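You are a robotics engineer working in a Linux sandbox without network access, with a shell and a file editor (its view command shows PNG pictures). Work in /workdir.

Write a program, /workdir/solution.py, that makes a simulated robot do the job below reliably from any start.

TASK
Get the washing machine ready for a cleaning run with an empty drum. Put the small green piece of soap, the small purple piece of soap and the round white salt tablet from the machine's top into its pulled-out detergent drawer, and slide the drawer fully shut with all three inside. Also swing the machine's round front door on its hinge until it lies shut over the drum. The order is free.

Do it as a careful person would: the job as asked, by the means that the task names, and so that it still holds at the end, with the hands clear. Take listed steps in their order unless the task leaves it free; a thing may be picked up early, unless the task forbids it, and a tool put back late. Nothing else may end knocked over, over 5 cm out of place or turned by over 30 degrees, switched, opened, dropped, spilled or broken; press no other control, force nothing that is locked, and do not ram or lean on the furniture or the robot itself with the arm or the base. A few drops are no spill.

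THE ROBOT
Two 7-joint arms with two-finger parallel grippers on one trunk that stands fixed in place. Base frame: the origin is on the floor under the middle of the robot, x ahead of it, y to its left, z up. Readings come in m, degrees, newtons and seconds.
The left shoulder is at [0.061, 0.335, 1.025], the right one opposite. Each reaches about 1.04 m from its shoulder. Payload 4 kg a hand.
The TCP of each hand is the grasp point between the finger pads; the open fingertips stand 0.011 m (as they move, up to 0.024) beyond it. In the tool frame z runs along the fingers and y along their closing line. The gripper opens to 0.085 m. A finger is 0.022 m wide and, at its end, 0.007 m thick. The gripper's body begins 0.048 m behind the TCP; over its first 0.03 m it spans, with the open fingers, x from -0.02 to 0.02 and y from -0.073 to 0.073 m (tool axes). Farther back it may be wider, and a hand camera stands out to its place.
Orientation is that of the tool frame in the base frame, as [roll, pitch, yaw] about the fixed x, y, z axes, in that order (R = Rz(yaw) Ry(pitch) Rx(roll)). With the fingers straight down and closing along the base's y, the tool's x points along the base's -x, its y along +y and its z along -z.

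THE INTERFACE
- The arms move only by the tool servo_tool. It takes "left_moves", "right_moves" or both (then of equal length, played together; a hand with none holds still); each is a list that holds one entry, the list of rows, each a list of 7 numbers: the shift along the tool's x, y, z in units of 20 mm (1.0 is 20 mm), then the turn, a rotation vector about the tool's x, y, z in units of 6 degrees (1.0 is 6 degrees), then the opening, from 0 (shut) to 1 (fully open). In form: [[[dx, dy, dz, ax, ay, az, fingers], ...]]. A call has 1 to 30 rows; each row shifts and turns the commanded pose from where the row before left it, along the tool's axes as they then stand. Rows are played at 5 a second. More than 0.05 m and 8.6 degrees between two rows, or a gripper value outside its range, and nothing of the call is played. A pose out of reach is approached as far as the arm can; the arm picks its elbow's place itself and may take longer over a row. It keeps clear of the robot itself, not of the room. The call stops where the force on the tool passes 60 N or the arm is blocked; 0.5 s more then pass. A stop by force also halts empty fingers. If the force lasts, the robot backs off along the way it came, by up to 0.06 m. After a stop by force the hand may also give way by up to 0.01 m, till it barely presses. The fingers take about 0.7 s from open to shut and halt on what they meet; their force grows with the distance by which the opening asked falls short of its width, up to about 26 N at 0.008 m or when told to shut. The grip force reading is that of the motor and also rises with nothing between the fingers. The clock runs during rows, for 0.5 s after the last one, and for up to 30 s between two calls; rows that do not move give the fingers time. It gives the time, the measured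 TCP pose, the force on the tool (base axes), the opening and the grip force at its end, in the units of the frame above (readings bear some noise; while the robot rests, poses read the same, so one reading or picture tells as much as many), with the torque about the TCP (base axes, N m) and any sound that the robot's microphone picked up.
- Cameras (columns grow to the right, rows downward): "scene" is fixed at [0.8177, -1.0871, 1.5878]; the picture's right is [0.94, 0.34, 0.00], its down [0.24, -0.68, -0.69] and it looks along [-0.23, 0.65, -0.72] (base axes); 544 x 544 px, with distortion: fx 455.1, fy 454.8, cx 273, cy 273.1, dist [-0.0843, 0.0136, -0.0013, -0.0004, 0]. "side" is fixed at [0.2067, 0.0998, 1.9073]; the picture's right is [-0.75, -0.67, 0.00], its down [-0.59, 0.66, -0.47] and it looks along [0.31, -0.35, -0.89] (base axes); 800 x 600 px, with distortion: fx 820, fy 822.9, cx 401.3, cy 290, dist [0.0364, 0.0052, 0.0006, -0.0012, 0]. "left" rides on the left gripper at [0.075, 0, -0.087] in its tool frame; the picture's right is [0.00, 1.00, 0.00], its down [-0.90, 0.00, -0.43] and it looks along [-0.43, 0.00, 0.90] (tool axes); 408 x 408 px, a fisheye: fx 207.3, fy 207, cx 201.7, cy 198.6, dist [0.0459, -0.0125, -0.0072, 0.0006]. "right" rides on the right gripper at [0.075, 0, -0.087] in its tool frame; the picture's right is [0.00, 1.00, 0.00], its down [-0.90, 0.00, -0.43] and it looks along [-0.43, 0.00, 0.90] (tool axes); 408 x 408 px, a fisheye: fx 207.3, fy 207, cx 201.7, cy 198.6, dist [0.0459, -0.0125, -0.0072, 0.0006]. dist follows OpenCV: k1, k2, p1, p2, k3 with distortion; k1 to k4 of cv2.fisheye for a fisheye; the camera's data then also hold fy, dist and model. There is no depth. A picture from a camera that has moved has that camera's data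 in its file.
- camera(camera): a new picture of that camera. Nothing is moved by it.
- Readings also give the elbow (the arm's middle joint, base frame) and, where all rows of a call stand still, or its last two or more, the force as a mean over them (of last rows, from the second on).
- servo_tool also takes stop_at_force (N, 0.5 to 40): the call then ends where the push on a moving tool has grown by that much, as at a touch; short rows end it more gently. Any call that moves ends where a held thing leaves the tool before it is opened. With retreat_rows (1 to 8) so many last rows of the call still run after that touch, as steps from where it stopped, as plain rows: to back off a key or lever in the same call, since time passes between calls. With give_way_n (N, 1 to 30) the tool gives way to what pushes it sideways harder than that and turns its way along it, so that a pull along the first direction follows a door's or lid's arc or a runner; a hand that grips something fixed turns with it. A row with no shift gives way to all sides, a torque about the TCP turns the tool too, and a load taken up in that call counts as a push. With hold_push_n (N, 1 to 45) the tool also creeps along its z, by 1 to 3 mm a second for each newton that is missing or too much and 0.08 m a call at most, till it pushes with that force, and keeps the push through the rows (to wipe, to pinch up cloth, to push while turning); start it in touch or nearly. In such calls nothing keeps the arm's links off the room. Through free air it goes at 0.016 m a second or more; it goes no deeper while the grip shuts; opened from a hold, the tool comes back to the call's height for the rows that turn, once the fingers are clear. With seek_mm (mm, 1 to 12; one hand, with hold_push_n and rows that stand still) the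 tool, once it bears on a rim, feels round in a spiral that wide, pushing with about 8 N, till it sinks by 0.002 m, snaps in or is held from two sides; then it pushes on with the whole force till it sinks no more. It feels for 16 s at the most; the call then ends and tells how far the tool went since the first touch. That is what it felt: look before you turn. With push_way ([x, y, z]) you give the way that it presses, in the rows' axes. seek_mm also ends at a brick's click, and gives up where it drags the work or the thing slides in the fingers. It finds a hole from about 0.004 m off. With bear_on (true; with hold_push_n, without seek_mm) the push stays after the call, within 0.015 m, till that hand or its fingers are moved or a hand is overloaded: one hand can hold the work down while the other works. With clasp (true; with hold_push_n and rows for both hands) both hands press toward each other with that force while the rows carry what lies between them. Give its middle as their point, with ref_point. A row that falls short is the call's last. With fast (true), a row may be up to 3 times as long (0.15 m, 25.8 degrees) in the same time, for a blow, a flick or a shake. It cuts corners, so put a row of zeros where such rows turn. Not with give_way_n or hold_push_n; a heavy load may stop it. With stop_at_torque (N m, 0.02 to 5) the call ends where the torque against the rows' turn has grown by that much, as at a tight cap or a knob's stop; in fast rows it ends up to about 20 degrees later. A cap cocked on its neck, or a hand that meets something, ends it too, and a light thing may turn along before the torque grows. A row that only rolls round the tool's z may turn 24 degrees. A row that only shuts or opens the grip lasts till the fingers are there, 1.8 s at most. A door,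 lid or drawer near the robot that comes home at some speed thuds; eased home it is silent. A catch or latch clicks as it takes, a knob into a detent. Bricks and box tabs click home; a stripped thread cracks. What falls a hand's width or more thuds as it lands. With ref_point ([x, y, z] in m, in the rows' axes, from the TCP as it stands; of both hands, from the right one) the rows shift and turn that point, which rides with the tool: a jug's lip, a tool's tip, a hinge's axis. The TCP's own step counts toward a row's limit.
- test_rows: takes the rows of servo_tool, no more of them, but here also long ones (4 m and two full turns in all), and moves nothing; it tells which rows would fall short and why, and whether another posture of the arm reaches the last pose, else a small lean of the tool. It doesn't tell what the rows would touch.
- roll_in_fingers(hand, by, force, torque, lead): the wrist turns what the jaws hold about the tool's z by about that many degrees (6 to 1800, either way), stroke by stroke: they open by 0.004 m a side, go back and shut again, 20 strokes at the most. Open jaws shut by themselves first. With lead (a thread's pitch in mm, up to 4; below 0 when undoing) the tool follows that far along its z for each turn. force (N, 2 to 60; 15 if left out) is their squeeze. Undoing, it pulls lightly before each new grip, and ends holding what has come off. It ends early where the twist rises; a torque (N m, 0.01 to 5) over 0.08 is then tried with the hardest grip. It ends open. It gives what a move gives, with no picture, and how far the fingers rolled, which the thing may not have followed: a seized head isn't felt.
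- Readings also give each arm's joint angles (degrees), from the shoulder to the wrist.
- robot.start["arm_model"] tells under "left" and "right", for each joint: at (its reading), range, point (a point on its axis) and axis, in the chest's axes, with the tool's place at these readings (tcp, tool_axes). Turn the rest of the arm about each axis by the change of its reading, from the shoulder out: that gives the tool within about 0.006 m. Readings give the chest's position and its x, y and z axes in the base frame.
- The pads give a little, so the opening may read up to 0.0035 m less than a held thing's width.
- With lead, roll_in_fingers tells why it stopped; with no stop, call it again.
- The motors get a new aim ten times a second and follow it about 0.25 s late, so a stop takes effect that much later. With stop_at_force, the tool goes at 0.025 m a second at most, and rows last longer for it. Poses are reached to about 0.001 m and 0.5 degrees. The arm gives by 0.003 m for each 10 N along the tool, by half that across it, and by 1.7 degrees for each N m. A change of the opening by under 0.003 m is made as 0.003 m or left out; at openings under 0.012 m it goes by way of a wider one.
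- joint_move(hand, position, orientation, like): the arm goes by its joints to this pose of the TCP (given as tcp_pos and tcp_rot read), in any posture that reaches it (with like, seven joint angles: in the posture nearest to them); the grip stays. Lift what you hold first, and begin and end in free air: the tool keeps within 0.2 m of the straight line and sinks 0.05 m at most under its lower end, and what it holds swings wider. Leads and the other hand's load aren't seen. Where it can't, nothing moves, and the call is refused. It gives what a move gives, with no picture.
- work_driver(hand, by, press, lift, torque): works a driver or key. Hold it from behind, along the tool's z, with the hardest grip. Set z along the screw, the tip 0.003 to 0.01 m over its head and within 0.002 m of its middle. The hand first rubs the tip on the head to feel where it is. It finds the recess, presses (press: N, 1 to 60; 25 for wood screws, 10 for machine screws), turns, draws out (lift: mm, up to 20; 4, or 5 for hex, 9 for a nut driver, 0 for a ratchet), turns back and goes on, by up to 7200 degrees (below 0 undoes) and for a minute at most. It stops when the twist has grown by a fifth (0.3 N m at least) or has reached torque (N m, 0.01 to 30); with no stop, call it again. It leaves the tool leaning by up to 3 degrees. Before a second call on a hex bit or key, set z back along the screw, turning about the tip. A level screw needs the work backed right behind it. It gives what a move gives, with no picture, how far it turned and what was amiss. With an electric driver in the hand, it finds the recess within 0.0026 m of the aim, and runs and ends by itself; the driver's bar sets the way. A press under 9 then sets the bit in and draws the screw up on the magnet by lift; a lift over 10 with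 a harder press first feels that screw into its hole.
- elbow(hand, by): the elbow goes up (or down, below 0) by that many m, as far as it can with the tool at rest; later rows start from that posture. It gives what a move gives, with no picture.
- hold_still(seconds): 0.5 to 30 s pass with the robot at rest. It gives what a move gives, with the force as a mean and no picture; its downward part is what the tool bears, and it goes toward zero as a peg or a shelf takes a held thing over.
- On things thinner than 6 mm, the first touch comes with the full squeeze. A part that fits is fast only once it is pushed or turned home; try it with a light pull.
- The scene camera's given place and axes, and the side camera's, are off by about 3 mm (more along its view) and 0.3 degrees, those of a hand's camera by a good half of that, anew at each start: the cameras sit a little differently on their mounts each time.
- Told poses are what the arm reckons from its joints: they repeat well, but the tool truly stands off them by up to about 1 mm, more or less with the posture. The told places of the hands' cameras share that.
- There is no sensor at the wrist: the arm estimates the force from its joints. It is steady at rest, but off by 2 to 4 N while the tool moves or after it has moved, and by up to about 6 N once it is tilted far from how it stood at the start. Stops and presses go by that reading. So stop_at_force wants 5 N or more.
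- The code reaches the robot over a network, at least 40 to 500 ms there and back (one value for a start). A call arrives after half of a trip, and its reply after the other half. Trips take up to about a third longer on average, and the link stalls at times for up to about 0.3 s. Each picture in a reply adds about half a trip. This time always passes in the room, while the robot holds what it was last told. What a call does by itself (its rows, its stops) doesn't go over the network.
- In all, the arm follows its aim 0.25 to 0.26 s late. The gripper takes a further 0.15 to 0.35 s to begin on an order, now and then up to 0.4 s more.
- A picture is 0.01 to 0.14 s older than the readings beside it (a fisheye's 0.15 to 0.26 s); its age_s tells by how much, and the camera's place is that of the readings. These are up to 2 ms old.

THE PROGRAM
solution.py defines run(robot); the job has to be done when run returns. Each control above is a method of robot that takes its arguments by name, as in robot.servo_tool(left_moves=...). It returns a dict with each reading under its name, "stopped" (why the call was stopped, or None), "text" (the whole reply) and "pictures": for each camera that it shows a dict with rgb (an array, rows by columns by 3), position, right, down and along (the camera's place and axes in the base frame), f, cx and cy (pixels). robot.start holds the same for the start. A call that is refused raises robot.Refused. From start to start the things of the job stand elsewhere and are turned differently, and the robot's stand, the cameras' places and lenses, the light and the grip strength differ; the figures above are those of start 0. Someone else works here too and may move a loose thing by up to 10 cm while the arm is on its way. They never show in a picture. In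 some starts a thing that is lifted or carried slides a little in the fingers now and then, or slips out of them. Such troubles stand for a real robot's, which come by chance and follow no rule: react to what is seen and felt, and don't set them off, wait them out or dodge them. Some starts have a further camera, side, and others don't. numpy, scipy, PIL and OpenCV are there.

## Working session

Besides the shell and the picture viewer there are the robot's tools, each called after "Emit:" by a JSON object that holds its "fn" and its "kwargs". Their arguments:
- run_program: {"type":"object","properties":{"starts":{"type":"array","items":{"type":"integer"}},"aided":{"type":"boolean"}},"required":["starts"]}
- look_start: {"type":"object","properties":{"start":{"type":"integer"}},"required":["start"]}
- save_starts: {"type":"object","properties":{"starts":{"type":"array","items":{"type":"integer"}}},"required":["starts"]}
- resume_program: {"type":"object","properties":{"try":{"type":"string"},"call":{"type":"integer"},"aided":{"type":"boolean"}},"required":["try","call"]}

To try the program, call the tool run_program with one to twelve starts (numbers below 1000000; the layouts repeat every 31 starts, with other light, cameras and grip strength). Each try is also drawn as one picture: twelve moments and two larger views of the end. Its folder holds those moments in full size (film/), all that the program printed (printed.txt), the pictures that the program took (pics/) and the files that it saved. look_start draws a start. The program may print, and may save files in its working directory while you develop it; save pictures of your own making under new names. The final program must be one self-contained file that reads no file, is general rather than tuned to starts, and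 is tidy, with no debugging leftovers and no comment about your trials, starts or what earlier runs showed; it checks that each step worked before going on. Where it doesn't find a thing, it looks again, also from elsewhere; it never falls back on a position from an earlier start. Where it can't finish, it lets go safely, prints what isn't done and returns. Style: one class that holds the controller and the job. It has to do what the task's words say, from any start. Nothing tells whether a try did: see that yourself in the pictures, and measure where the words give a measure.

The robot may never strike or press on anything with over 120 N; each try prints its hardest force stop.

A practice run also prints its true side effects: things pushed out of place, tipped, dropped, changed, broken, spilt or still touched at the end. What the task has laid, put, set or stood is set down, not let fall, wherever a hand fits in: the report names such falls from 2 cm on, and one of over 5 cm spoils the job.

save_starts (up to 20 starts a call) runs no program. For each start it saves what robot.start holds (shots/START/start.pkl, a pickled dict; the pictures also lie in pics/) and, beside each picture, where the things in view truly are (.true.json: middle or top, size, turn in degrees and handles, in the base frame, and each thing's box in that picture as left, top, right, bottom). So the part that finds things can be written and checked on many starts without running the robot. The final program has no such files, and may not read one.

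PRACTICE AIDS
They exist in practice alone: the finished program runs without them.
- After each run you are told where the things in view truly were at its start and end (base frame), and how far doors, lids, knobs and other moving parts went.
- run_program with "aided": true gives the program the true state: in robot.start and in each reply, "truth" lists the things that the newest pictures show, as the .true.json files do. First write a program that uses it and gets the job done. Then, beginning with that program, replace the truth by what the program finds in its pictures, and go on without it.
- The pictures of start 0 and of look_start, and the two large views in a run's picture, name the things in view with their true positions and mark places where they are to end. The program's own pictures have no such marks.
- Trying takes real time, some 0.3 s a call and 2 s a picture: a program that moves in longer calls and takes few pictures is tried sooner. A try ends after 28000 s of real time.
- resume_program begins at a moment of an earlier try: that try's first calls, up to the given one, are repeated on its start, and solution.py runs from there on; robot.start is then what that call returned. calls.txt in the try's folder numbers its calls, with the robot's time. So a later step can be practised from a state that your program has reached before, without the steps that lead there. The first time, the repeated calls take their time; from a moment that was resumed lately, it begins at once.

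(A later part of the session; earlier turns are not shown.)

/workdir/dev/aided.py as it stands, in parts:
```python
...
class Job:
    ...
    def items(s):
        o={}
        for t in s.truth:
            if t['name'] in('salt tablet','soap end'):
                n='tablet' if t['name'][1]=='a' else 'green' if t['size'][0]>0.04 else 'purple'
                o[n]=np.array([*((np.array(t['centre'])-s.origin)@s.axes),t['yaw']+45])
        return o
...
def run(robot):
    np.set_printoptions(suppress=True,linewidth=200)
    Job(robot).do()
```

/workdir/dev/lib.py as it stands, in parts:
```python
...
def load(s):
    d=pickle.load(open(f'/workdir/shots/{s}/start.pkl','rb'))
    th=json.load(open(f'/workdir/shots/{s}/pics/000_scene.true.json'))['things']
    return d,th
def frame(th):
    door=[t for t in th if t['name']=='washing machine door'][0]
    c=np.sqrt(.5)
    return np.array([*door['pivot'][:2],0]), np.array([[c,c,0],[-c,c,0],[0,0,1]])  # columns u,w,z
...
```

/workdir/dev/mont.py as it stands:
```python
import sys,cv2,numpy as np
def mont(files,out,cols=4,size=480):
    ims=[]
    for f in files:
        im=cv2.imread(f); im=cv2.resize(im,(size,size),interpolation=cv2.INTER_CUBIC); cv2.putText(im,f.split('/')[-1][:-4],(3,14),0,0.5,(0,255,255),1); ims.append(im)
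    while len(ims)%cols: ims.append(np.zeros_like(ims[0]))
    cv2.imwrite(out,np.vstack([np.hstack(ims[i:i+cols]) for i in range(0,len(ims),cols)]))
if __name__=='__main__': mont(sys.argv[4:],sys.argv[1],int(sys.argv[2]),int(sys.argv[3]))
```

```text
truly, at the end (base frame, m): salt tablet middle [0.657, -0.274, 0.728], turned 37.0 degrees; soap end middle [0.586, -0.203, 0.727], turned -135.0 degrees; soap end middle [0.622, -0.239, 0.727], turned -135.0 degrees; detergent drawer middle [0.612, -0.246, 0.748], slid to -0.0 (shut 0.0, open 0.16); washing machine door middle [0.696, -0.421, 0.44], turned to -0.0 degrees (shut 0.0, open 150.0); washing machine programme dial middle [0.717, -0.467, 0.765], turned to -0.0 degrees (shut 0.0, open 315.0); washing machine plug middle [0.65, -0.409, 0.685], turned -149.0 degrees; washing machine start button middle [0.859, -0.598, 0.742], slid to -0.0 (shut 0.0, open 0.003); iron plug middle [0.581, 0.197, 0.948], turned -135.0 degrees
truly, parts that move: detergent drawer slides from 0 (shut) to 160 (open) mm: 150 at the start, -0 to 150 on the way, -0 at the end; washing machine door turns from 0 (shut) to 150 (open) degrees: 60 at the start, -0 to 60 on the way, -0 at the end; washing machine programme dial turns from 0 (shut) to 315 (open) degrees: -0 at the start, -0 to -0 on the way, -0 at the end; washing machine temperature button slides from 0 (shut) to 3 (open) mm: -0 at the start, -0 to -0 on the way, -0 at the end; washer tap turns from 0 (shut) to 170 (open) degrees: -0 at the start, -0 to -0 on the way, -0 at the end; washing machine start button slides from 0 (shut) to 3 (open) mm: -0 at the start, -0 to -0 on the way, -0 at the end; washing machine drum turns from 0 (shut) to 360 (open) degrees: 0 at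 the start, 0 to 0 on the way, 0 at the end
 -50.6, 32.2, -84.6] el [-0.12 -0.17  1.36] stopped in row 21 (right hand): the force on the tool changed by as much as was asked; the commanded pose now lies on the row's line, as far along as the tool got ['heard: thud', "stopped in row 21 (right hand): the force on the tool changed by as much as was asked; the commanded pose now lies on the row's line, as far along as the tool got"]
[{'name': 'detergent drawer', 'centre': [0.612, -0.246, 0.748], 'handles': [[0.549, -0.309, 0.727]], 'moves': 'slides', 'axis': [-0.71, -0.71, 0.0], 'now': -0.0, 'shut_open': [0.0, 0.16]}]
[{'name': 'detergent drawer', 'centre': [0.612, -0.246, 0.748], 'handles': [[0.549, -0.309, 0.727]], 'moves': 'slides', 'axis': [-0.71, -0.71, 0.0], 'now': -0.0, 'shut_open': [0.0, 0.16]}]
  t 109.1 [  0.0998  -0.1203   0.88   -89.7347 -10.0001] err [-0.4 -0.   0. ] gap 0.0 33.2 F [3.3, 0.3, -0.3] q [2.8, 30.5, 30.5, 104.1, -32.5, 49.7, -89.6] el [-0.14 -0.21  1.39] None []
  t 111.0 [  0.1209  -0.2199   0.7998 -99.6      0.    ] err [ 0.7 -0.6 -0.2] gap 0.0 32.8 F [1.8, 0.8, -1.4] q [-2.2, 40.0, 34.1, 107.8, -32.5, 42.4, -89.7] el [-0.08 -0.19  1.34] None []
  t 114.6 [   0.1056   -0.3128    0.6003 -135.279   -12.1   ] err [ 0.4  0.4 -0.9] gap 0.0 33.3 F [-0.5, -0.1, 0.9] q [-28.4, 64.6, 19.3, 122.3, -121.4, 29.0, -22.2] el [ 0.08 -0.27  1.2 ] None []
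  t 130.9 [  0.319   -0.0414   0.5944 -90.0505 -29.7   ] err [-20.1 -18.3  -0.9] gap 0.0 31.9 F [-0.8, -3.1, 1.9] q [-23.7, 81.3, 12.7, 55.4, -58.5, 49.2, -68.2] el [ 0.1  -0.23  1.09] stopped in row 18 (right hand): the force on the tool changed by as much as was asked; the commanded pose now lies on the row's line, as far along as the tool got ['heard: click', "stopped in row 18 (right hand): the force on the tool changed by as much as was asked; the commanded pose now lies on the row's line, as far along as the tool got"]
[{'name': 'washing machine door', 'centre': [0.696, -0.421, 0.44], 'handles': [[0.83, -0.605, 0.44]], 'moves': 'turns', 'axis': [0.0, 0.0, -1.0], 'pivot': [0.527, -0.272, 0.44], 'now': -0.0, 'shut_open': [0.0, 150.0]}]
  t 134.0 [  0.25    -0.1605   0.801  -90.1894 -10.3004] err [-0.3 -0.4  1. ] gap 0.0 33.6 F [2.2, -0.2, -1.1] q [-13.1, 50.7, 29.1, 81.5, -39.9, 55.8, -78.9] el [-0.01 -0.2   1.29] None []
[{'name': 'washing machine door', 'centre': [0.696, -0.421, 0.44], 'handles': [[0.83, -0.605, 0.44]], 'moves': 'turns', 'axis': [0.0, 0.0, -1.0], 'pivot': [0.527, -0.272, 0.44], 'now': -0.0, 'shut_open': [0.0, 150.0]}]

start 19: the program ran to its end; ended at 158 s after 86 calls; force stops 0; side effects: none; picture: runs/005_start19/film.png
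truly, at the start (base frame, m): salt tablet middle [0.585, -0.066, 0.858], turned -49.0 degrees; detergent drawer top [0.448, -0.269, 0.72], turned -45.0 degrees; soap end middle [0.471, -0.126, 0.857], turned -52.0 degrees; soap end middle [0.978, -0.104, 0.857], turned 130.0 degrees; detergent drawer middle [0.435, -0.282, 0.748], slid to 0.15 (shut 0.0, open 0.16); washing machine door middle [0.412, -0.422, 0.44], turned to 60.0 degrees (shut 0.0, open 150.0); iron plug middle [0.51, 0.268, 0.948], turned -135.0 degrees; washing machine programme dial middle [0.646, -0.396, 0.765], turned to -0.0 degrees (shut 0.0, open 315.0); washing machine cord middle [0.802, -0.12, 0.83]
truly, at the end (base frame, m): salt tablet middle [0.516, -0.132, 0.728], turned -120.0 degrees; soap end middle [0.586, -0.203, 0.727], turned -45.0 degrees; soap end middle [0.55, -0.167, 0.727], turned 45.0 degrees; detergent drawer middle [0.542, -0.175, 0.748], slid to -0.0 (shut 0.0, open 0.16); washing machine door middle [0.625, -0.35, 0.44], turned to -0.0 degrees (shut 0.0, open 150.0); washing machine programme dial middle [0.646, -0.396, 0.765], turned to -0.0 degrees (shut 0.0, open 315.0); washing machine plug middle [0.579, -0.338, 0.685], turned -149.0 degrees; washing machine start button middle [0.788, -0.528, 0.742], slid to -0.0 (shut 0.0, open 0.003); iron plug middle [0.51, 0.268, 0.948], turned -135.0 degrees
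truly, parts that move: detergent drawer slides from 0 (shut) to 160 (open) mm: 150 at the start, -0 to 150 on the way, -0 at the end; washing machine door turns from 0 (shut) to 150 (open) degrees: 60 at the start, -0 to 60 on the way, -0 at the end; washing machine programme dial turns from 0 (shut) to 315 (open) degrees: -0 at the start, -0 to -0 on the way, -0 at the end; washing machine temperature button slides from 0 (shut) to 3 (open) mm: -0 at the start, -0 to -0 on the way, -0 at the end; washer tap turns from 0 (shut) to 170 (open) degrees: -0 at the start, -0 to -0 on the way, -0 at the end; washing machine start button slides from 0 (shut) to 3 (open) mm: -0 at the start, -0 to -0 on the way, -0 at the end; washing machine drum turns from 0 (shut) to 360 (open) degrees: 0 at the start, 0 to 0 on the way, 0 at the end
 -71.9, 33.5, -72.2] el [-0.12 -0.13  1.36] stopped in row 21 (right hand): the force on the tool changed by as much as was asked; the commanded pose now lies on the row's line, as far along as the tool got ['heard: thud', "stopped in row 21 (right hand): the force on the tool changed by as much as was asked; the commanded pose now lies on the row's line, as far along as the tool got"]
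[{'name': 'detergent drawer', 'centre': [0.542, -0.175, 0.748], 'handles': [[0.479, -0.238, 0.727]], 'moves': 'slides', 'axis': [-0.71, -0.71, 0.0], 'now': -0.0, 'shut_open': [0.0, 0.16]}]
[{'name': 'detergent drawer', 'centre': [0.542, -0.175, 0.748], 'handles': [[0.479, -0.238, 0.727]], 'moves': 'slides', 'axis': [-0.71, -0.71, 0.0], 'now': -0.0, 'shut_open': [0.0, 0.16]}]
  t 130.2 [  0.1011  -0.1209   0.8797 -89.9186 -10.7   ] err [ 0.1 -1.4 -0.3] gap 0.0 23.7 F [-0.2, 0.6, -0.1] q [28.7, 26.3, 54.5, 120.7, -44.1, 47.8, -81.3] el [-0.13 -0.19  1.4 ] None []
  t 132.5 [  0.1203  -0.2205   0.7998 -99.9007   0.2   ] err [-0.1 -0.6 -0.2] gap 0.0 23.6 F [2.0, -0.1, 0.7] q [17.5, 38.1, 52.3, 125.7, -48.9, 40.1, -75.6] el [-0.06 -0.14  1.35] None []
  t 136.5 [   0.1063   -0.313     0.6006 -134.9412  -11.9001] err [ 0.7 -0.3 -0.6] gap 0.0 23.7 F [-0.6, -0.3, -0.3] q [-14.3, 74.7, 34.3, 139.6, -133.1, 55.5, -14.4] el [ 0.16 -0.17  1.13] None []
  t 153.1 [  0.3202  -0.0411   0.5971 -89.9505 -29.7   ] err [-19.  -19.    1.8] gap 0.0 23.5 F [0.6, -1.9, 2.8] q [-11.7, 75.3, 25.2, 81.9, -86.2, 49.8, -44.6] el [ 0.15 -0.15  1.13] stopped in row 18 (right hand): the force on the tool changed by as much as was asked; the commanded pose now lies on the row's line, as far along as the tool got ['heard: click', "stopped in row 18 (right hand): the force on the tool changed by as much as was asked; the commanded pose now lies on the row's line, as far along as the tool got"]
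[{'name': 'washing machine door', 'centre': [0.625, -0.35, 0.44], 'handles': [[0.759, -0.535, 0.44]], 'moves': 'turns', 'axis': [0.0, 0.0, -1.0], 'pivot': [0.456, -0.202, 0.44], 'now': -0.0, 'shut_open': [0.0, 150.0]}]
  t 156.4 [  0.2482  -0.1615   0.7985 -90.1911 -10.5004] err [-2.3  0.2 -1.5] gap 0.0 23.3 F [1.0, 1.0, -1.0] q [3.9, 47.0, 47.3, 103.7, -57.0, 53.8, -62.5] el [ 0.02 -0.14  1.31] None []
[{'name': 'washing machine door', 'centre': [0.625, -0.35, 0.44], 'handles': [[0.759, -0.535, 0.44]], 'moves': 'turns', 'axis': [0.0, 0.0, -1.0], 'pivot': [0.456, -0.202, 0.44], 'now': -0.0, 'shut_open': [0.0, 150.0]}]

start 27: the program ran to its end; ended at 127 s after 99 calls; force stops 0; side effects: none; picture: runs/005_start27/film.png
truly, at the start (base frame, m): salt tablet middle [0.846, 0.094, 0.858], turned 119.0 degrees; detergent drawer top [0.554, -0.233, 0.72], turned -45.0 degrees; soap end middle [0.659, -0.134, 0.857], turned -11.0 degrees; soap end middle [0.762, 0.018, 0.857], turned 60.0 degrees; detergent drawer middle [0.542, -0.246, 0.748], slid to 0.15 (shut 0.0, open 0.16); washing machine door middle [0.518, -0.387, 0.44], turned to 60.0 degrees (shut 0.0, open 150.0); iron plug middle [0.616, 0.303, 0.948], turned -135.0 degrees
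truly, at the end (base frame, m): salt tablet middle [0.656, -0.131, 0.728], turned 54.0 degrees; soap end middle [0.691, -0.166, 0.727], turned -45.0 degrees; soap end middle [0.619, -0.094, 0.727], turned -45.0 degrees; detergent drawer middle [0.648, -0.14, 0.748], slid to -0.0 (shut 0.0, open 0.16); washing machine door middle [0.518, -0.387, 0.44], turned to 60.0 degrees (shut 0.0, open 150.0); washing machine plug middle [0.685, -0.303, 0.685], turned -149.0 degrees; washing machine programme dial middle [0.752, -0.361, 0.765], turned to -0.0 degrees (shut 0.0, open 315.0); iron plug middle [0.616, 0.303, 0.948], turned -135.0 degrees; washing machine temperature button middle [0.827, -0.427, 0.752], slid to -0.0 (shut 0.0, open 0.003)
truly, parts that move: detergent drawer slides from 0 (shut) to 160 (open) mm: 150 at the start, -0 to 150 on the way, -0 at the end; washing machine door turns from 0 (shut) to 150 (open) degrees: 60 at the start, 60 to 60 on the way, 60 at the end; washing machine programme dial turns from 0 (shut) to 315 (open) degrees: -0 at the start, -0 to -0 on the way, -0 at the end; washing machine temperature button slides from 0 (shut) to 3 (open) mm: -0 at the start, -0 to -0 on the way, -0 at the end; washer tap turns from 0 (shut) to 170 (open) degrees: -0 at the start, -0 to -0 on the way, -0 at the end; washing machine start button slides from 0 (shut) to 3 (open) mm: -0 at the start, -0 to -0 on the way, -0 at the end
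 0.4 -0.   0.9] gap 0.0 17.0 F [-0.1, 1.9, -1.3] q [12.4, 31.2, 24.3, 100.9, -28.4, 47.5, -108.1] el [-0.12 -0.29  1.38] None []
  t 118.3 [  0.1212  -0.2202   0.8    -99.6009  -0.1   ] err [ 0.7 -1.   0. ] gap 0.0 17.0 F [0.2, 0.6, -0.2] q [9.3, 38.7, 28.7, 108.0, -27.5, 39.7, -109.1] el [-0.08 -0.26  1.35] None []
  t 122.1 [   0.1078   -0.314     0.6904 -135.0408  -11.6008] err [ 1.1 -2.1 89.2] gap 0.0 16.9 F [-1.3, 0.6, -0.2] q [-39.8, 50.6, -21.3, 129.8, -51.7, -14.9, -100.7] el [ 0.08 -0.45  1.29] stopped in row 10 (right hand): the arm was blocked (upper arm on something outside); the commanded pose is now the measured one ['the right upper arm leant on something, up to 37 N', 'hardest press of base, trunk or arm so far: 35 N', 'stops so far: 1', 'stopped in row 10 (right hand): the arm was blocked (upper arm on something outside); the commanded pose is now the measured one']
  t 124.9 [   0.1228   -0.3026    0.6786 -134.172   -13.1028] err [-343.5  -64.3   83.3] gap 0.0 17.4 F [-0.2, 1.6, -0.6] q [-38.6, 52.9, -20.5, 127.7, -44.9, -15.7, -106.4] el [ 0.09 -0.44  1.28] stopped in row 2 (right hand): the arm was blocked (upper arm on something outside); the commanded pose is now the measured one ['the right upper arm leant on something, up to 81 N', 'hardest press of base, trunk or arm so far: 78 N', 'stops so far: 2', 'stopped in row 2 (right hand): the arm was blocked (upper arm on something outside); the commanded pose is now the measured one']
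[{'name': 'washing machine door', 'centre': [0.518, -0.387, 0.44], 'handles': [[0.426, -0.595, 0.44]], 'moves': 'turns', 'axis': [0.0, 0.0, -1.0], 'pivot': [0.562, -0.166, 0.44], 'now': 60.0, 'shut_open': [0.0, 150.0]}]
  t 126.3 [   0.1135   -0.3048    0.6798 -130.445   -13.0001] err [-198.9   -5.9 -120.2] gap 0.0 17.4 F [1.8, 5.6, 2.2] q [-40.5, 52.9, -21.1, 128.6, -41.7, -14.5, -104.6] el [ 0.09 -0.45  1.28] stopped in row 2 (right hand): the arm was blocked (upper arm on something outside); the commanded pose is now the measured one ['the right upper arm leant on something, up to 107 N', 'hardest press of base, trunk or arm so far: 101 N', 'stops so far: 3', 'stopped in row 2 (right hand): the arm was blocked (upper arm on something outside); the commanded pose is now the measured one']
[{'name': 'washing machine door', 'centre': [0.518, -0.387, 0.44], 'handles': [[0.426, -0.595, 0.44]], 'moves': 'turns', 'axis': [0.0, 0.0, -1.0], 'pivot': [0.562, -0.166, 0.44], 'now': 60.0, 'shut_open': [0.0, 150.0]}]

start 28: the program ran to its end; ended at 153 s after 86 calls; force stops 0; side effects: washer door is still touched; picture: runs/005_start28/film.png
truly, at the start (base frame, m): salt tablet middle [0.66, -0.124, 0.858], turned -53.0 degrees; detergent drawer top [0.484, -0.233, 0.72], turned -45.0 degrees; soap end middle [0.546, -0.142, 0.857], turned -122.0 degrees; soap end middle [0.839, -0.184, 0.857], turned -23.0 degrees; detergent drawer middle [0.471, -0.246, 0.748], slid to 0.15 (shut 0.0, open 0.16); washing machine door middle [0.447, -0.387, 0.44], turned to 60.0 degrees (shut 0.0, open 150.0); washing machine cord middle [0.837, -0.084, 0.83]; iron plug middle [0.546, 0.303, 0.948], turned -135.0 degrees; washing machine programme dial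 middle [0.681, -0.361, 0.765], turned to -0.0 degrees (shut 0.0, open 315.0); washing machine plug middle [0.614, -0.303, 0.685], turned -149.0 degrees
truly, at the end (base frame, m): salt tablet middle [0.548, -0.095, 0.728], turned -121.0 degrees; soap end middle [0.62, -0.167, 0.727], turned 135.0 degrees; soap end middle [0.585, -0.132, 0.727], turned -45.0 degrees; detergent drawer middle [0.577, -0.14, 0.748], slid to -0.0 (shut 0.0, open 0.16); washing machine door middle [0.66, -0.314, 0.44], turned to -0.0 degrees (shut 0.0, open 150.0); washing machine plug middle [0.614, -0.303, 0.685], turned -149.0 degrees; washing machine temperature button middle [0.757, -0.427, 0.752], slid to -0.0 (shut 0.0, open 0.003); washing machine programme dial middle [0.681, -0.361, 0.765], turned to -0.0 degrees (shut 0.0, open 315.0); washing machine start button middle [0.823, -0.492, 0.742], slid to -0.0 (shut 0.0, open 0.003); washing machine drum middle [0.863, -0.109, 0.44], turned to 0.0 degrees (shut 0.0, open 360.0); washing machine cord middle [0.837, -0.084, 0.83]
truly, parts that move: detergent drawer slides from 0 (shut) to 160 (open) mm: 150 at the start, -0 to 150 on the way, -0 at the end; washing machine door turns from 0 (shut) to 150 (open) degrees: 60 at the start, -0 to 60 on the way, -0 at the end; washing machine programme dial turns from 0 (shut) to 315 (open) degrees: -0 at the start, -0 to -0 on the way, -0 at the end; washing machine temperature button slides from 0 (shut) to 3 (open) mm: -0 at the start, -0 to -0 on the way, -0 at the end; washer tap turns from 0 (shut) to 170 (open) degrees: -0 at the start, -0 to -0 on the way, -0 at the end; washing machine start button slides from 0 (shut) to 3 (open) mm: -0 at the start, -0 to -0 on the way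, -0 at the end; washing machine drum turns from 0 (shut) to 360 (open) degrees: 0 at the start, 0 to 0 on the way, 0 at the end
48], 'handles': [[0.514, -0.203, 0.727]], 'moves': 'slides', 'axis': [-0.71, -0.71, 0.0], 'now': -0.0, 'shut_open': [0.0, 0.16]}]
[{'name': 'detergent drawer', 'centre': [0.577, -0.14, 0.748], 'handles': [[0.514, -0.203, 0.727]], 'moves': 'slides', 'axis': [-0.71, -0.71, 0.0], 'now': -0.0, 'shut_open': [0.0, 0.16]}]
  t 126.3 [  0.1004  -0.1205   0.8798 -89.4368 -10.6001] err [-0.1 -0.6 -0.2] gap 0.0 20.8 F [0.6, 0.0, -1.9] q [-25.9, 25.6, -28.0, 113.4, 7.1, 36.3, -138.9] el [-0.02 -0.37  1.4 ] None []
  t 128.7 [   0.119    -0.2203    0.8    -100.0997   -0.1   ] err [-0.9  0.5  0. ] gap 0.0 20.9 F [0.8, -0.5, -2.1] q [-22.7, 32.2, -14.2, 119.8, 14.9, 29.7, -147.6] el [ 0.02 -0.34  1.38] None []
  t 132.9 [   0.1072   -0.3131    0.6005 -134.9619  -11.9002] err [ 1.3 -1.  -0.7] gap 0.0 21.2 F [-0.6, -0.7, -0.3] q [-35.3, 67.3, -5.2, 137.3, 2.6, -34.7, -148.5] el [ 0.19 -0.36  1.19] None []
  t 149.6 [  0.3209  -0.0413   0.5973 -90.2498 -29.9   ] err [-18.7 -19.6   2. ] gap 0.0 17.2 F [-0.4, -3.8, 0.7] q [-41.2, 82.2, -39.1, 76.2, 26.9, 20.6, -123.5] el [ 0.23 -0.4   1.09] stopped in row 18 (right hand): the force on the tool changed by as much as was asked; the commanded pose now lies on the row's line, as far along as the tool got ['the right upper arm leant on something, up to 12 N', 'heard: click', "stopped in row 18 (right hand): the force on the tool changed by as much as was asked; the commanded pose now lies on the row's line, as far along as the tool got"]
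[{'name': 'washing machine door', 'centre': [0.66, -0.314, 0.44], 'handles': [[0.795, -0.499, 0.44]], 'moves': 'turns', 'axis': [0.0, 0.0, -1.0], 'pivot': [0.491, -0.166, 0.44], 'now': -0.0, 'shut_open': [0.0, 150.0]}]
  t 151.9 [  0.307   -0.0412   0.5966 -88.6495 -30.1003] err [ 124.3   43.7 -203.4] gap 0.0 20.9 F [-2.6, -4.8, 2.2] q [-41.3, 82.0, -39.0, 77.9, 26.2, 20.1, -121.9] el [ 0.23 -0.4   1.09] stopped in row 3 (right hand): the arm was blocked (upper arm on something outside); the commanded pose is now the measured one ['the right upper arm leant on something, up to 85 N', 'hardest press of base, trunk or arm so far: 81 N', 'stops so far: 1', 'stopped in row 3 (right hand): the arm was blocked (upper arm on something outside); the commanded pose is now the measured one']
[{'name': 'washing machine door', 'centre': [0.66, -0.314, 0.44], 'handles': [[0.795, -0.499, 0.44]], 'moves': 'turns', 'axis': [0.0, 0.0, -1.0], 'pivot': [0.491, -0.166, 0.44], 'now': -0.0, 'shut_open': [0.0, 150.0]}]

start 29: the program ran to its end; ended at 131 s after 73 calls; force stops 0; side effects: none; picture: runs/005_start29/film.png
truly, at the start (base frame, m): salt tablet middle [0.536, -0.198, 0.858], turned 13.0 degrees; detergent drawer top [0.448, -0.269, 0.72], turned -45.0 degrees; soap end middle [0.724, -0.086, 0.857], turned 29.0 degrees; soap end middle [0.617, 0.016, 0.857], turned -153.0 degrees; detergent drawer middle [0.435, -0.282, 0.748], slid to 0.15 (shut 0.0, open 0.16); washing machine door middle [0.412, -0.422, 0.44], turned to 60.0 degrees (shut 0.0, open 150.0); iron plug middle [0.51, 0.268, 0.948], turned -135.0 degrees; washing machine cord middle [0.802, -0.12, 0.83]; washing machine programme dial middle [0.646, -0.396, 0.765], turned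 to -0.0 degrees (shut 0.0, open 315.0); washing machine plug middle [0.579, -0.338, 0.685], turned -149.0 degrees
truly, at the end (base frame, m): salt tablet middle [0.585, -0.203, 0.728], turned -44.0 degrees; soap end middle [0.55, -0.167, 0.727], turned -45.0 degrees; soap end middle [0.515, -0.131, 0.727], turned -135.0 degrees; detergent drawer middle [0.542, -0.175, 0.748], slid to -0.0 (shut 0.0, open 0.16); washing machine door middle [0.625, -0.35, 0.44], turned to -0.0 degrees (shut 0.0, open 150.0); washing machine programme dial middle [0.646, -0.396, 0.765], turned to -0.0 degrees (shut 0.0, open 315.0); washing machine plug middle [0.579, -0.338, 0.685], turned -149.0 degrees; washing machine temperature button middle [0.721, -0.462, 0.752], slid to -0.0 (shut 0.0, open 0.003); washing machine start button middle [0.788, -0.528, 0.742], slid to -0.0 (shut 0.0, open 0.003); iron plug middle [0.51, 0.268, 0.948], turned -135.0 degrees
truly, parts that move: detergent drawer slides from 0 (shut) to 160 (open) mm: 150 at the start, -0 to 150 on the way, -0 at the end; washing machine door turns from 0 (shut) to 150 (open) degrees: 60 at the start, -0 to 60 on the way, -0 at the end; washing machine programme dial turns from 0 (shut) to 315 (open) degrees: -0 at the start, -0 to -0 on the way, -0 at the end; washing machine temperature button slides from 0 (shut) to 3 (open) mm: -0 at the start, -0 to -0 on the way, -0 at the end; washer tap turns from 0 (shut) to 170 (open) degrees: -0 at the start, -0 to -0 on the way, -0 at the end; washing machine start button slides from 0 (shut) to 3 (open) mm: -0 at the start, -0 to -0 on the way, -0 at the end; washing machine drum turns from 0 (shut) to 360 (open) degrees: 0 at the start, 0 to 0 on the way, 0 at the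 end
, -73.0, 36.3, -71.5] el [-0.13 -0.12  1.36] stopped in row 21 (right hand): the force on the tool changed by as much as was asked; the commanded pose now lies on the row's line, as far along as the tool got ['heard: thud', "stopped in row 21 (right hand): the force on the tool changed by as much as was asked; the commanded pose now lies on the row's line, as far along as the tool got"]
[{'name': 'detergent drawer', 'centre': [0.542, -0.175, 0.748], 'handles': [[0.479, -0.238, 0.727]], 'moves': 'slides', 'axis': [-0.71, -0.71, 0.0], 'now': -0.0, 'shut_open': [0.0, 0.16]}]
[{'name': 'detergent drawer', 'centre': [0.542, -0.175, 0.748], 'handles': [[0.479, -0.238, 0.727]], 'moves': 'slides', 'axis': [-0.71, -0.71, 0.0], 'now': -0.0, 'shut_open': [0.0, 0.16]}]
  t 103.8 [  0.1005  -0.12     0.8794 -89.8567 -10.9001] err [ 0.3 -0.3 -0.6] gap 0.0 34.9 F [-0.3, 0.7, -1.0] q [29.4, 26.6, 55.4, 121.0, -44.9, 47.9, -80.4] el [-0.13 -0.19  1.4 ] None []
  t 106.0 [  0.1201  -0.221    0.7999 -99.9      0.6   ] err [-0.6 -0.8 -0.1] gap 0.0 34.3 F [-0.2, 1.8, 0.1] q [18.9, 38.9, 54.3, 125.7, -49.8, 41.1, -74.7] el [-0.06 -0.13  1.35] None []
  t 109.8 [   0.1062   -0.3127    0.6003 -134.8591  -11.8001] err [ 0.9 -0.  -0.9] gap 0.0 34.7 F [0.5, 0.7, -0.6] q [-11.0, 76.9, 38.9, 139.4, -130.0, 59.4, -19.2] el [ 0.15 -0.15  1.12] None []
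  t 126.2 [  0.3195  -0.0405   0.5975 -90.0486 -29.7003] err [-19.1 -18.1   2.2] gap 0.0 31.9 F [-0.1, 0.8, 0.3] q [-8.1, 76.6, 31.5, 82.7, -91.4, 54.4, -43.8] el [ 0.14 -0.13  1.12] stopped in row 18 (right hand): the force on the tool changed by as much as was asked; the commanded pose now lies on the row's line, as far along as the tool got ['heard: click', "stopped in row 18 (right hand): the force on the tool changed by as much as was asked; the commanded pose now lies on the row's line, as far along as the tool got"]
[{'name': 'washing machine door', 'centre': [0.625, -0.35, 0.44], 'handles': [[0.759, -0.535, 0.44]], 'moves': 'turns', 'axis': [0.0, 0.0, -1.0], 'pivot': [0.456, -0.202, 0.44], 'now': -0.0, 'shut_open': [0.0, 150.0]}]
  t 129.6 [  0.2497  -0.1623   0.7993 -90.2    -10.7   ] err [-1.8 -1.4 -0.7] gap 0.0 35.3 F [-0.2, -0.1, -0.7] q [6.5, 49.7, 53.3, 103.2, -60.7, 58.6, -59.9] el [ 0.02 -0.12  1.29] None []
[{'name': 'washing machine door', 'centre': [0.625, -0.35, 0.44], 'handles': [[0.759, -0.535, 0.44]], 'moves': 'turns', 'axis': [0.0, 0.0, -1.0], 'pivot': [0.456, -0.202, 0.44], 'now': -0.0, 'shut_open': [0.0, 150.0]}]
```

```bash
cd /workdir; cat > dev/el.py <<'E'
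import re,sys,glob,numpy as np
for f in sorted(glob.glob(sys.argv[1]+'*/printed.txt')):
    L=open(f).read().split('\n'); el=[];q=[]
    print('==',f)
    for l in L:
        if "'moves'" in l: break
        m=re.search(r' q \[(.*?)\] el \[(.*?)\] (.*)',l)
        if m:
            el.append([float(x) for x in m[2].split()]); q.append([float(x) for x in m[1].split(',')])
            if m[3]!='None []' and 'row 21' not in m[3]: print('   !',l[:70],m[3][:170])
        if re.search('MOVED|LOST',l) or ('plan' in l and float(l.split('plan')[1].split()[0])>2) or ('travel' in l and l.strip()!='travel 0 0'): print('  ',l[:150])
    el=np.array(el);q=np.array(q); print('   elbow',el.min(0),el.max(0),'q',q.min(0),q.max(0))
E
python3 dev/el.py runs/005_
```

```text
== runs/005_start1/printed.txt
   green [  -0.041    0.334    0.857 -129.   ] plan 2.92 [ -0.036   0.328   0.875 133.5    42.   ] 0.061895283844575134 [7.5   0.7   0.046 0.152]
   LOST
   !   t 80.3 [ 0.0675  0.1241  0.878  65.0658 20.    ] err [ 0.3 -0.2  0.2 stopped in row 4 (right hand): the force on the tool changed by as much as was asked; the commanded pose now lies on the row's line, as far along as the tool got ["stoppe
   elbow [-0.26 -0.31  1.18] [-0.01 -0.06  1.43] q [  9.3  15.4 -14.8  20.  -55.   22.9 -92.2] [ 53.7  67.9  58.8 122.    3.   87.5  84. ]
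== runs/005_start11/printed.txt
   elbow [-0.2  -0.33  1.17] [-0.   -0.01  1.44] q [ -1.9   5.2 -22.4  33.8 -59.8 -30.8 -89.3] [ 65.8  69.7  59.7 134.4  12.9  90.4  37.5]
== runs/005_start12/printed.txt
   !   t 48.1 [-0.0111 -0.0586  0.7472 -0.0649 10.1001] err [0.2 0.3 0.6] g stopped in row 3 (right hand): the force on the tool changed by as much as was asked; the commanded pose now lies on the row's line, as far along as the tool got ["stoppe
   !   t 84.8 [ 0.0424 -0.0593  0.7471  0.     -0.    ] err [ 0.  -0.5  1.6 stopped in row 3 (right hand): the force on the tool changed by as much as was asked; the commanded pose now lies on the row's line, as far along as the tool got ["stoppe
   elbow [-0.24 -0.33  1.18] [ 0.04 -0.    1.44] q [  6.7   5.2  -5.8  28.5 -57.5  -2.  -91.1] [ 69.9  67.1  65.4 134.5  11.9  92.8  41.5]
== runs/005_start13/printed.txt
   green [  0.268   0.234   0.857 105.   ] plan 2.07 [  0.271   0.224   0.875 105.     54.   ] 0.041 [0.    0.701 0.187 0.028]
   !   t 42.8 [ 0.0653  0.1211  0.8783 64.8192 53.9   ] err [0.1 0.5 3.8] g stopped in row 5 (right hand): the force on the tool changed by as much as was asked; the commanded pose now lies on the row's line, as far along as the tool got ["stoppe
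   !   t 60.4 [-0.0079 -0.0588  0.7483 -0.1993 -0.2   ] err [0.2 0.1 2.8] g stopped in row 3 (right hand): the force on the tool changed by as much as was asked; the commanded pose now lies on the row's line, as far along as the tool got ["stoppe
   purple [  0.113   0.436   0.857 133.   ] plan 3.22 [ 0.108  0.428  0.875 58.    48.   ] 0.05853790109948208 [15.     0.695  0.045  0.044]
   elbow [-0.26 -0.38  1.14] [ 0.12 -0.07  1.43] q [ -27.8   16.1  -60.    16.9 -149.6  -88.4  -76.8] [ 56.4  75.2  62.8 122.9  -0.5  89.1 165.6]
== runs/005_start14/printed.txt
   !   t 89.2 [ 0.0419 -0.059   0.7444  0.1     0.    ] err [-0.1  0.1  0.  stopped in row 4 (right hand): the force on the tool changed by as much as was asked; the commanded pose now lies on the row's line, as far along as the tool got ["stoppe
   elbow [-0.25 -0.3   1.19] [ 0.05 -0.03  1.43] q [-17.7  13.3 -13.8  15.4 -50.6  14.7 -87.2] [ 33.3  66.4  33.3 119.4   9.5  88.8  45.8]
== runs/005_start19/printed.txt
   purple [  0.3     0.438   0.857 175.   ] plan 2.72 [ 0.298  0.429  0.874 77.5   54.   ] 0.055607800776058716 [7.5   0.704 0.082 0.037]
   !   t 108.5 [ 0.0421 -0.0588  0.7452  0.1998  0.1   ] err [0.2 0.1 0.7]  stopped in row 3 (right hand): the force on the tool changed by as much as was asked; the commanded pose now lies on the row's line, as far along as the tool got ["stoppe
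   elbow [-0.24 -0.33  1.14] [ 0.09 -0.06  1.44] q [-18.1   5.1 -44.2  32.4 -71.9 -47.5 -74.8] [ 73.3  74.7  69.6 135.4  11.9  76.7  46. ]
== runs/005_start27/printed.txt
   !   t 30.0 [ 0.0916 -0.0594  0.7478 -0.0002  0.1   ] err [-0.5 -0.   2.3 stopped in row 3 (right hand): the force on the tool changed by as much as was asked; the commanded pose now lies on the row's line, as far along as the tool got ["stoppe
   !   t 63.2 [-0.0108 -0.0589  0.75   -0.1168  9.7   ] err [ 0.2 -0.1  3.4 stopped in row 3 (right hand): the force on the tool changed by as much as was asked; the commanded pose now lies on the row's line, as far along as the tool got ["stoppe
   elbow [-0.2  -0.36  1.21] [-0.03 -0.11  1.42] q [   4.5   19.6  -21.8   42.9  -41.5   -3.1 -109.2] [ 36.9  64.5  26.6 115.6   9.3  80.5  40.4]
== runs/005_start28/printed.txt
   !   t 123.7 [  0.0431  -0.0127   0.8001 -90.3    -16.9   ] err [-8.2 -9. stopped in row 20 (right hand): the force on the tool changed by as much as was asked; the commanded pose now lies on the row's line, as far along as the tool got ['heard
   elbow [ 0.01 -0.41  1.16] [ 0.18 -0.13  1.39] q [ -41.1   31.2 -100.1   39.9    6.4   15.6 -164.4] [  2.8  71.4 -19.2 126.9  87.   97.9  -8. ]
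== runs/005_start29/printed.txt
   !   t 35.8 [ 0.0921 -0.0577  0.7472  0.3    -0.    ] err [1.  0.9 2. ] g stopped in row 3 (right hand): the force on the tool changed by as much as was asked; the commanded pose now lies on the row's line, as far along as the tool got ["stoppe
   !   t 82.7 [ 0.0384 -0.0588  0.7474  0.0646 10.2001] err [-0.2  0.5  0.4 stopped in row 3 (right hand): the force on the tool changed by as much as was asked; the commanded pose now lies on the row's line, as far along as the tool got ["stoppe
   elbow [-0.21 -0.33  1.24] [-0.07 -0.01  1.44] q [ 14.6   5.4   9.7  41.1 -73.   15.5 -81.5] [ 67.8  59.4  63.3 135.1  11.7  89.6  42.6]
== runs/005_start4/printed.txt
   !   t 55.4 [ 0.0672  0.1254  0.8768 64.9342 20.    ] err [0.4 0.7 0.9] g stopped in row 4 (right hand): the force on the tool changed by as much as was asked; the commanded pose now lies on the row's line, as far along as the tool got ["stoppe
   !   t 116.2 [ 0.0421 -0.0588  0.7459  0.     -0.1   ] err [0.2 0.1 0.8]  stopped in row 3 (right hand): the force on the tool changed by as much as was asked; the commanded pose now lies on the row's line, as far along as the tool got ["stoppe
   elbow [-0.16 -0.37  1.16] [ 0.12 -0.09  1.44] q [  -5.7   10.6  -26.7   40.1  -40.3  -38.  -112.4] [ 29.7  71.5  21.1 129.3  30.3  77.   10.2]
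== runs/005_start6/printed.txt
   purple [  0.068   0.396   0.857 140.   ] plan 2.38 [ 0.064  0.39   0.877 57.5   35.   ] 0.05560780077605872 [7.5   0.703 0.027 0.022]
   green [  0.045   0.468   0.857 108.   ] plan 3.05 [  0.047   0.458   0.875 100.5    54.   ] 0.046398747799807474 [7.5   0.716 0.111 0.081]
   elbow [-0.21 -0.32  1.1 ] [ 0.03 -0.04  1.43] q [ -5.3  14.4 -48.7  25.6 -53.3 -33.6 -94.5] [ 36.   80.9  35.6 123.8  11.3  80.7  48. ]
== runs/005_start8/printed.txt
   !   t 67.4 [-0.0074 -0.0588  0.7463  0.      0.2   ] err [ 0.6 -0.2  0.9 stopped in row 3 (right hand): the force on the tool changed by as much as was asked; the commanded pose now lies on the row's line, as far along as the tool got ["stoppe
   elbow [-0.23 -0.33  1.21] [-0.02 -0.02  1.44] q [ 12.8   5.3 -21.2  43.3 -60.2  -1.3 -89.1] [ 78.2  63.7  76.6 134.4  11.5  85.4  51.6]
```

```bash
cd /workdir; grep -n -B8 -A22 LOST runs/005_start1/printed.txt | cut -c1-150; echo; head -12 runs/005_start28/printed.txt | cut -c1-200; cat > dev/ds.py <<'E'
import json,glob,os,numpy as np
from lib import *
def looks(run):
    L=json.load(open(run+'/looks.json')); pics=sorted(f for f in glob.glob(run+'/pics/*.png') if '000_' not in f)
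    assert len(L)==len(pics),(len(L),len(pics))
    s=int(run.split('start')[-1]); O,R=frame(load(s%31)[1])
    for l,f in zip(L,pics):
        l['file']=f; l['O']=O; l['R']=R; it={}
        for t in l['truth']:
            if t['name'] in('salt tablet','soap end'):
                n='tablet' if t['name'][1]=='a' else 'green' if t['size'][0]>0.04 else 'purple'
                it[n]=np.array([*((np.array(t['centre'])-O)@R),t['yaw']+45,t['tilt']])
        l['items']=it
    return L
RUNS=sorted(glob.glob('/workdir/runs/00[45]_*'))
E
cd dev; python3 - <<'E'
from ds import *
from mont import mont
L=looks('/workdir/runs/005_start1')
for l in L: print(l['tag'],l['file'][-14:],l['gap'],{k:np.round(v,3).tolist() for k,v in l['items'].items()} if 'lost' in l['tag'] or 'held' in l['tag'] or 'hover' in l['tag'] else '')
F=[]
for r in RUNS:
    L=looks(r)
    F+=[[l['file'] for l in L if l['tag']=='survey1'][0]]
for r in RUNS[:7]:
    F+=[[l['file'] for l in looks(r) if l['tag']=='drawer'][-1]]
mont(F,'m.png',5,390)
E
```

```text
32-{'tablet': array([ -0.00848528,  -0.05939697,   0.728     , -28.        ]), 'green': array([  -0.04101219,    0.3337544 ,    0.857     , -129.     
33-green [  -0.041    0.334    0.857 -129.   ] plan 2.92 [ -0.036   0.328   0.875 133.5    42.   ] 0.061895283844575134 [7.5   0.7   0.046 0.152]
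34-  travel 0 0
35-  t 57.9 [ -0.0223   0.3121   0.9296 133.8     41.4   ] err [-1.3  0.5 -1.8] gap 0.0624 0.1 F [-0.6, -2.5, 3.0] q [9.9, 64.3, -13.8, 35.5, -28.9, 7
36-  t 59.3 [ -0.0308   0.3241   0.8946 133.7     42.2   ] err [0.8 0.6 0.5] gap 0.0624 0.0 F [-1.4, -1.6, 2.9] q [10.5, 67.1, -14.5, 36.5, -29.4, 66.
37-  t 61.1 [ -0.0362   0.3277   0.8748 133.0328  42.2   ] err [-0.7 -0.2 -0.6] gap 0.0624 0.2 F [-0.8, -1.0, 2.9] q [10.8, 67.9, -14.8, 38.4, -29.6, 
38-  jaws 0 0.0 27.8 None [ -0.036    0.3277   0.8753 133.0328  42.2   ]
39-  t 64.2 [ -0.0363   0.3283   0.8946 133.6     41.8004] err [-0.3  0.3 -0.8] gap 0.0 27.5 F [-1.2, 0.8, 3.4] q [11.3, 67.4, -14.3, 35.3, -28.9, 67.
40:LOST
41-  jaws 0.061895283844575134 0.0614 0.0 None [ -0.0356   0.3282   0.8953 133.6     41.8004]
42-  t 67.2 [ -0.0213   0.3129   0.9311 133.6     42.1   ] err [-0.   0.3 -0.3] gap 0.0614 0.1 F [-0.8, -1.4, 2.4] q [9.3, 64.3, -14.8, 35.8, -28.8, 7
43-green [   0.018    0.322    0.857 -113.   ] plan 1.35 [ 0.016  0.316  0.878 67.    20.   ] 0.04100000000000001 [0.    0.696 0.043 0.141]
44-  travel 0 0
45-  t 70.4 [ 0.0116  0.3067  0.9377 67.0347 20.3   ] err [-0.   0.1  0.7] gap 0.0406 0.0 F [-0.3, 1.1, 1.2] q [33.2, 56.7, 22.2, 40.0, -19.6, 65.3, 3
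46-  t 71.8 [ 0.0147  0.3124  0.897  67.1323 19.8001] err [-0.3 -0.7 -0.6] gap 0.0403 0.1 F [-2.3, -1.2, 1.5] q [33.0, 59.7, 21.5, 40.8, -19.7, 62.0, 
47-  t 73.3 [ 0.0158  0.3161  0.8776 66.6319 19.9001] err [-0.1 -0.1 -0.3] gap 0.0403 0.1 F [0.0, -0.5, 2.3] q [33.1, 61.2, 21.4, 41.1, -19.8, 60.1, 3
48-  jaws 0 0.025 33.4 None [ 0.0158  0.3163  0.8781 66.6319 19.9001]
49-  t 75.9 [ 0.016   0.3168  0.8981 67.1687 20.1001] err [0.5 0.2 0.2] gap 0.025 33.8 F [-3.0, -0.5, 2.2] q [32.5, 60.3, 21.0, 39.3, -19.7, 62.5, 3.4
50-  travel 0 0
51-  t 78.5 [ 0.0668  0.123   0.8976 65.1656 20.1   ] err [-1.  -0.5 -0.2] gap 0.025 34.5 F [0.7, 0.4, 1.0] q [25.7, 37.8, 18.3, 86.2, -21.6, 39.0, 21
52-  t 80.3 [ 0.0675  0.1241  0.878  65.0658 20.    ] err [ 0.3 -0.2  0.2] gap 0.025 34.0 F [-0.8, 0.1, 2.7] q [25.0, 39.5, 17.2, 87.1, -22.3, 36.4, 2
53-  jaws 0.03900000000000001 0.0387 0.0 None [ 0.0675  0.1241  0.8779 65.0658 20.    ]
54-  t 82.7 [ 0.063   0.1142  0.9371 64.7031 20.1003] err [-0.4 -0.2  0.1] gap 0.0387 0.1 F [-0.7, -0.3, 1.6] q [26.2, 34.0, 19.2, 85.2, -19.7, 43.7, 
55-{'tablet': array([ -0.00848528,  -0.05939697,   0.728     , -28.        ]), 'green': array([   0.07071068,    0.13010765,    0.857     , -115.     
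56-green [   0.071    0.13     0.857 -115.   ] plan 0.01 [ 0.071  0.13   0.876 65.     0.   ] 0.04100000000000001 [0.    0.67  0.157 0.076]
57-  travel 0 0
58-  t 84.6 [ 0.0715  0.1313  0.9356 65.0007 -0.4   ] err [1.4 0.3 0. ] gap 0.0416 0.1 F [-0.8, 1.4, 2.4] q [19.4, 50.5, 10.4, 48.3, -8.0, 82.0, 8.4] 
59-  t 86.1 [ 0.0699  0.13    0.8956 65.1007  0.2   ] err [-0.7  0.5  0. ] gap 0.0416 0.0 F [-1.0, 0.7, 1.2] q [19.5, 51.2, 9.9, 54.4, -8.2, 74.9, 9.0
60-  t 87.8 [ 0.0712  0.1302  0.8751 65.099   0.3   ] err [ 0.4 -0.3 -0.5] gap 0.0416 0.0 F [-1.4, 0.7, 1.1] q [19.7, 52.1, 9.9, 56.4, -8.0, 71.7, 8.9
61-  jaws 0 0.025 34.2 None [ 0.0707  0.13    0.8755 65.1003 -0.1   ]
62-  t 90.9 [ 0.0718  0.1301  0.8954 65.1003  0.2   ] err [ 0.8 -0.8 -0.2] gap 0.025 33.6 F [-1.4, 2.3, 0.8] q [19.3, 51.4, 9.7, 54.1, -8.0, 74.9, 8.9

  t 9.6 [ 0.0598 -0.1004  1.0001  0.1476 15.2001] err [-0.4 -0.2  0.1] gap 0.0851 0.0 F [-1.4, 0.0, 0.4] q [-36.5, 33.4, -82.4, 103.7, 49.8, 77.7, -103.5] el [ 0.04 -0.4   1.38] None []
  t 12.6 [ 0.1213  0.0001  1.1003 54.9129 25.2008] err [ 0.9 -0.8  0.3] gap 0.0851 0.1 F [-1.4, -0.5, -1.3] q [-41.1, 44.7, -100.1, 87.7, 61.8, 80.4, -44.8] el [ 0.1  -0.41  1.33] None []
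  t 16.0 [ 0.1002  0.26    1.0394 79.645  39.6007] err [ 0.1 -0.1 -0.6] gap 0.0851 0.1 F [1.4, -2.6, 0.9] q [-13.3, 62.0, -87.9, 68.8, 79.1, 61.7, -25.2] el [ 0.13 -0.24  1.23] None []
  t 19.0 [ 0.3007  0.1503  1.0383 50.45   40.0021] err [ 0.7 -0.3 -1.7] gap 0.0851 0.0 F [-0.8, -1.1, -1.2] q [-26.5, 60.0, -83.3, 67.9, 84.3, 63.1, -40.7] el [ 0.16 -0.32  1.24] None []
green [  0.022   0.056   0.857 -77.   ] plan 0.12 [  0.022   0.056   0.876 103.      0.   ] 0.04100000000000001 [0.    0.567 0.14  0.067]
  travel 0 0
  t 22.8 [  0.0218   0.0566   0.9346 102.5014  -0.2   ] err [ 0.4  0.6 -1. ] gap 0.0409 0.1 F [0.0, 0.1, -2.6] q [-13.3, 62.6, -87.2, 78.9, 63.0, 92.9, -8.0] el [ 0.13 -0.24  1.22] None []
  t 24.6 [  0.0211   0.056    0.896  102.9997  -0.1   ] err [-0.5  0.7  0.4] gap 0.0409 0.1 F [-1.3, 0.0, -0.4] q [-13.9, 65.9, -85.8, 82.1, 65.4, 89.5, -9.2] el [ 0.14 -0.23  1.2 ] None []
  t 26.5 [  0.0231   0.0554   0.8749 102.9997  -0.1   ] err [ 0.5 -1.1 -0.7] gap 0.0409 0.0 F [-0.4, -1.3, 0.1] q [-14.1, 67.2, -84.3, 83.5, 66.5, 87.3, -9.7] el [ 0.15 -0.23  1.19] None []
  jaws 0 0.0248 25.9 None [  0.0227   0.0556   0.875  103.4003   0.2   ]
  t 29.8 [  0.0219   0.056    0.8961 102.9      0.    ] err [0.1 0.1 0.5] gap 0.0248 25.9 F [1.0, -0.9, -0.4] q [-14.0, 65.8, -85.8, 82.2, 65.4, 89.3, -9.3] el [ 0.14 -0.23  1.2 ] None []
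  travel 0 0
drawer /002_right.png 0.0851 
survey1 /005_right.png 0.0851 
survey2 /008_right.png 0.0851 
survey3 /010_right.png 0.0851 
hover purple /013_right.png 0.0464 {'tablet': [0.078, 0.262, 0.858, 33.0, 0.0], 'green': [-0.041, 0.334, 0.857, -129.0, 0.0], 'purple': [0.107, 0.107, 0.857, 21.0, 0.0]}
down purple /016_right.png 0.0461 
held purple /020_right.png 0.0294 {'tablet': [0.078, 0.262, 0.858, 33.0, 0.0], 'green': [-0.041, 0.334, 0.857, -129.0, 0.0], 'purple': [0.106, 0.107, 0.876, 21.0, 0.0]}
set purple /025_right.png 0.0294 
set /026_scene.png 0.0294 
drawer /029_right.png 0.0397 
hover tablet /032_right.png 0.0435 {'tablet': [0.078, 0.262, 0.858, 33.0, 0.0], 'green': [-0.041, 0.334, 0.857, -129.0, 0.0], 'purple': [0.09, -0.059, 0.727, 0.0, 0.0]}
down tablet /035_right.png 0.0435 
held tablet /039_right.png 0.0269 {'tablet': [0.078, 0.262, 0.879, 34.0, 1.0], 'green': [-0.041, 0.334, 0.857, -129.0, 0.0], 'purple': [0.09, -0.059, 0.727, 0.0, 0.0]}
set tablet /044_right.png 0.0269 
set /045_scene.png 0.0269 
drawer /048_right.png 0.0365 
hover green /051_right.png 0.0624 {'tablet': [-0.008, -0.059, 0.728, -28.0, 0.0], 'green': [-0.041, 0.334, 0.857, -129.0, 0.0], 'purple': [0.09, -0.059, 0.727, 0.0, 0.0]}
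down green /054_right.png 0.0624 
held green /058_right.png 0.0 {'tablet': [-0.008, -0.059, 0.728, -28.0, 0.0], 'green': [0.018, 0.322, 0.857, -113.0, 0.0], 'purple': [0.09, -0.059, 0.727, 0.0, 0.0]}
lost /061_right.png 0.0614 {'tablet': [-0.008, -0.059, 0.728, -28.0, 0.0], 'green': [0.018, 0.322, 0.857, -113.0, 0.0], 'purple': [0.09, -0.059, 0.727, 0.0, 0.0]}
hover green /064_right.png 0.0406 {'tablet': [-0.008, -0.059, 0.728, -28.0, 0.0], 'green': [0.018, 0.322, 0.857, -113.0, 0.0], 'purple': [0.09, -0.059, 0.727, 0.0, 0.0]}
down green /067_right.png 0.0403 
held green /071_right.png 0.025 {'tablet': [-0.008, -0.059, 0.728, -28.0, 0.0], 'green': [0.018, 0.322, 0.878, -113.0, 0.0], 'purple': [0.09, -0.059, 0.727, 0.0, 0.0]}
staged green /077_right.png 0.0387 
hover green /079_right.png 0.0416 {'tablet': [-0.008, -0.059, 0.728, -28.0, 0.0], 'green': [0.071, 0.13, 0.857, -115.0, 0.0], 'purple': [0.09, -0.059, 0.727, 0.0, 0.0]}
down green /083_right.png 0.0416 
held green /086_right.png 0.025 {'tablet': [-0.008, -0.059, 0.728, -28.0, 0.0], 'green': [0.071, 0.13, 0.877, -114.0, 1.0], 'purple': [0.09, -0.059, 0.727, 0.0, 0.0]}
set green /091_right.png 0.025 
set /092_scene.png 0.025 
drawer /095_right.png 0.0349 
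front /098_right.png 0.0 
pushed /101_right.png 0.0 
shut drawer /103_right.png 0.0 
door /105_right.png 0.0 
door /106_scene.png 0.0 
door near /108_right.png 0.0 
door pushed /111_right.png 0.0 
door shut /113_right.png 0.0 
door shut /114_scene.png 0.0 
```

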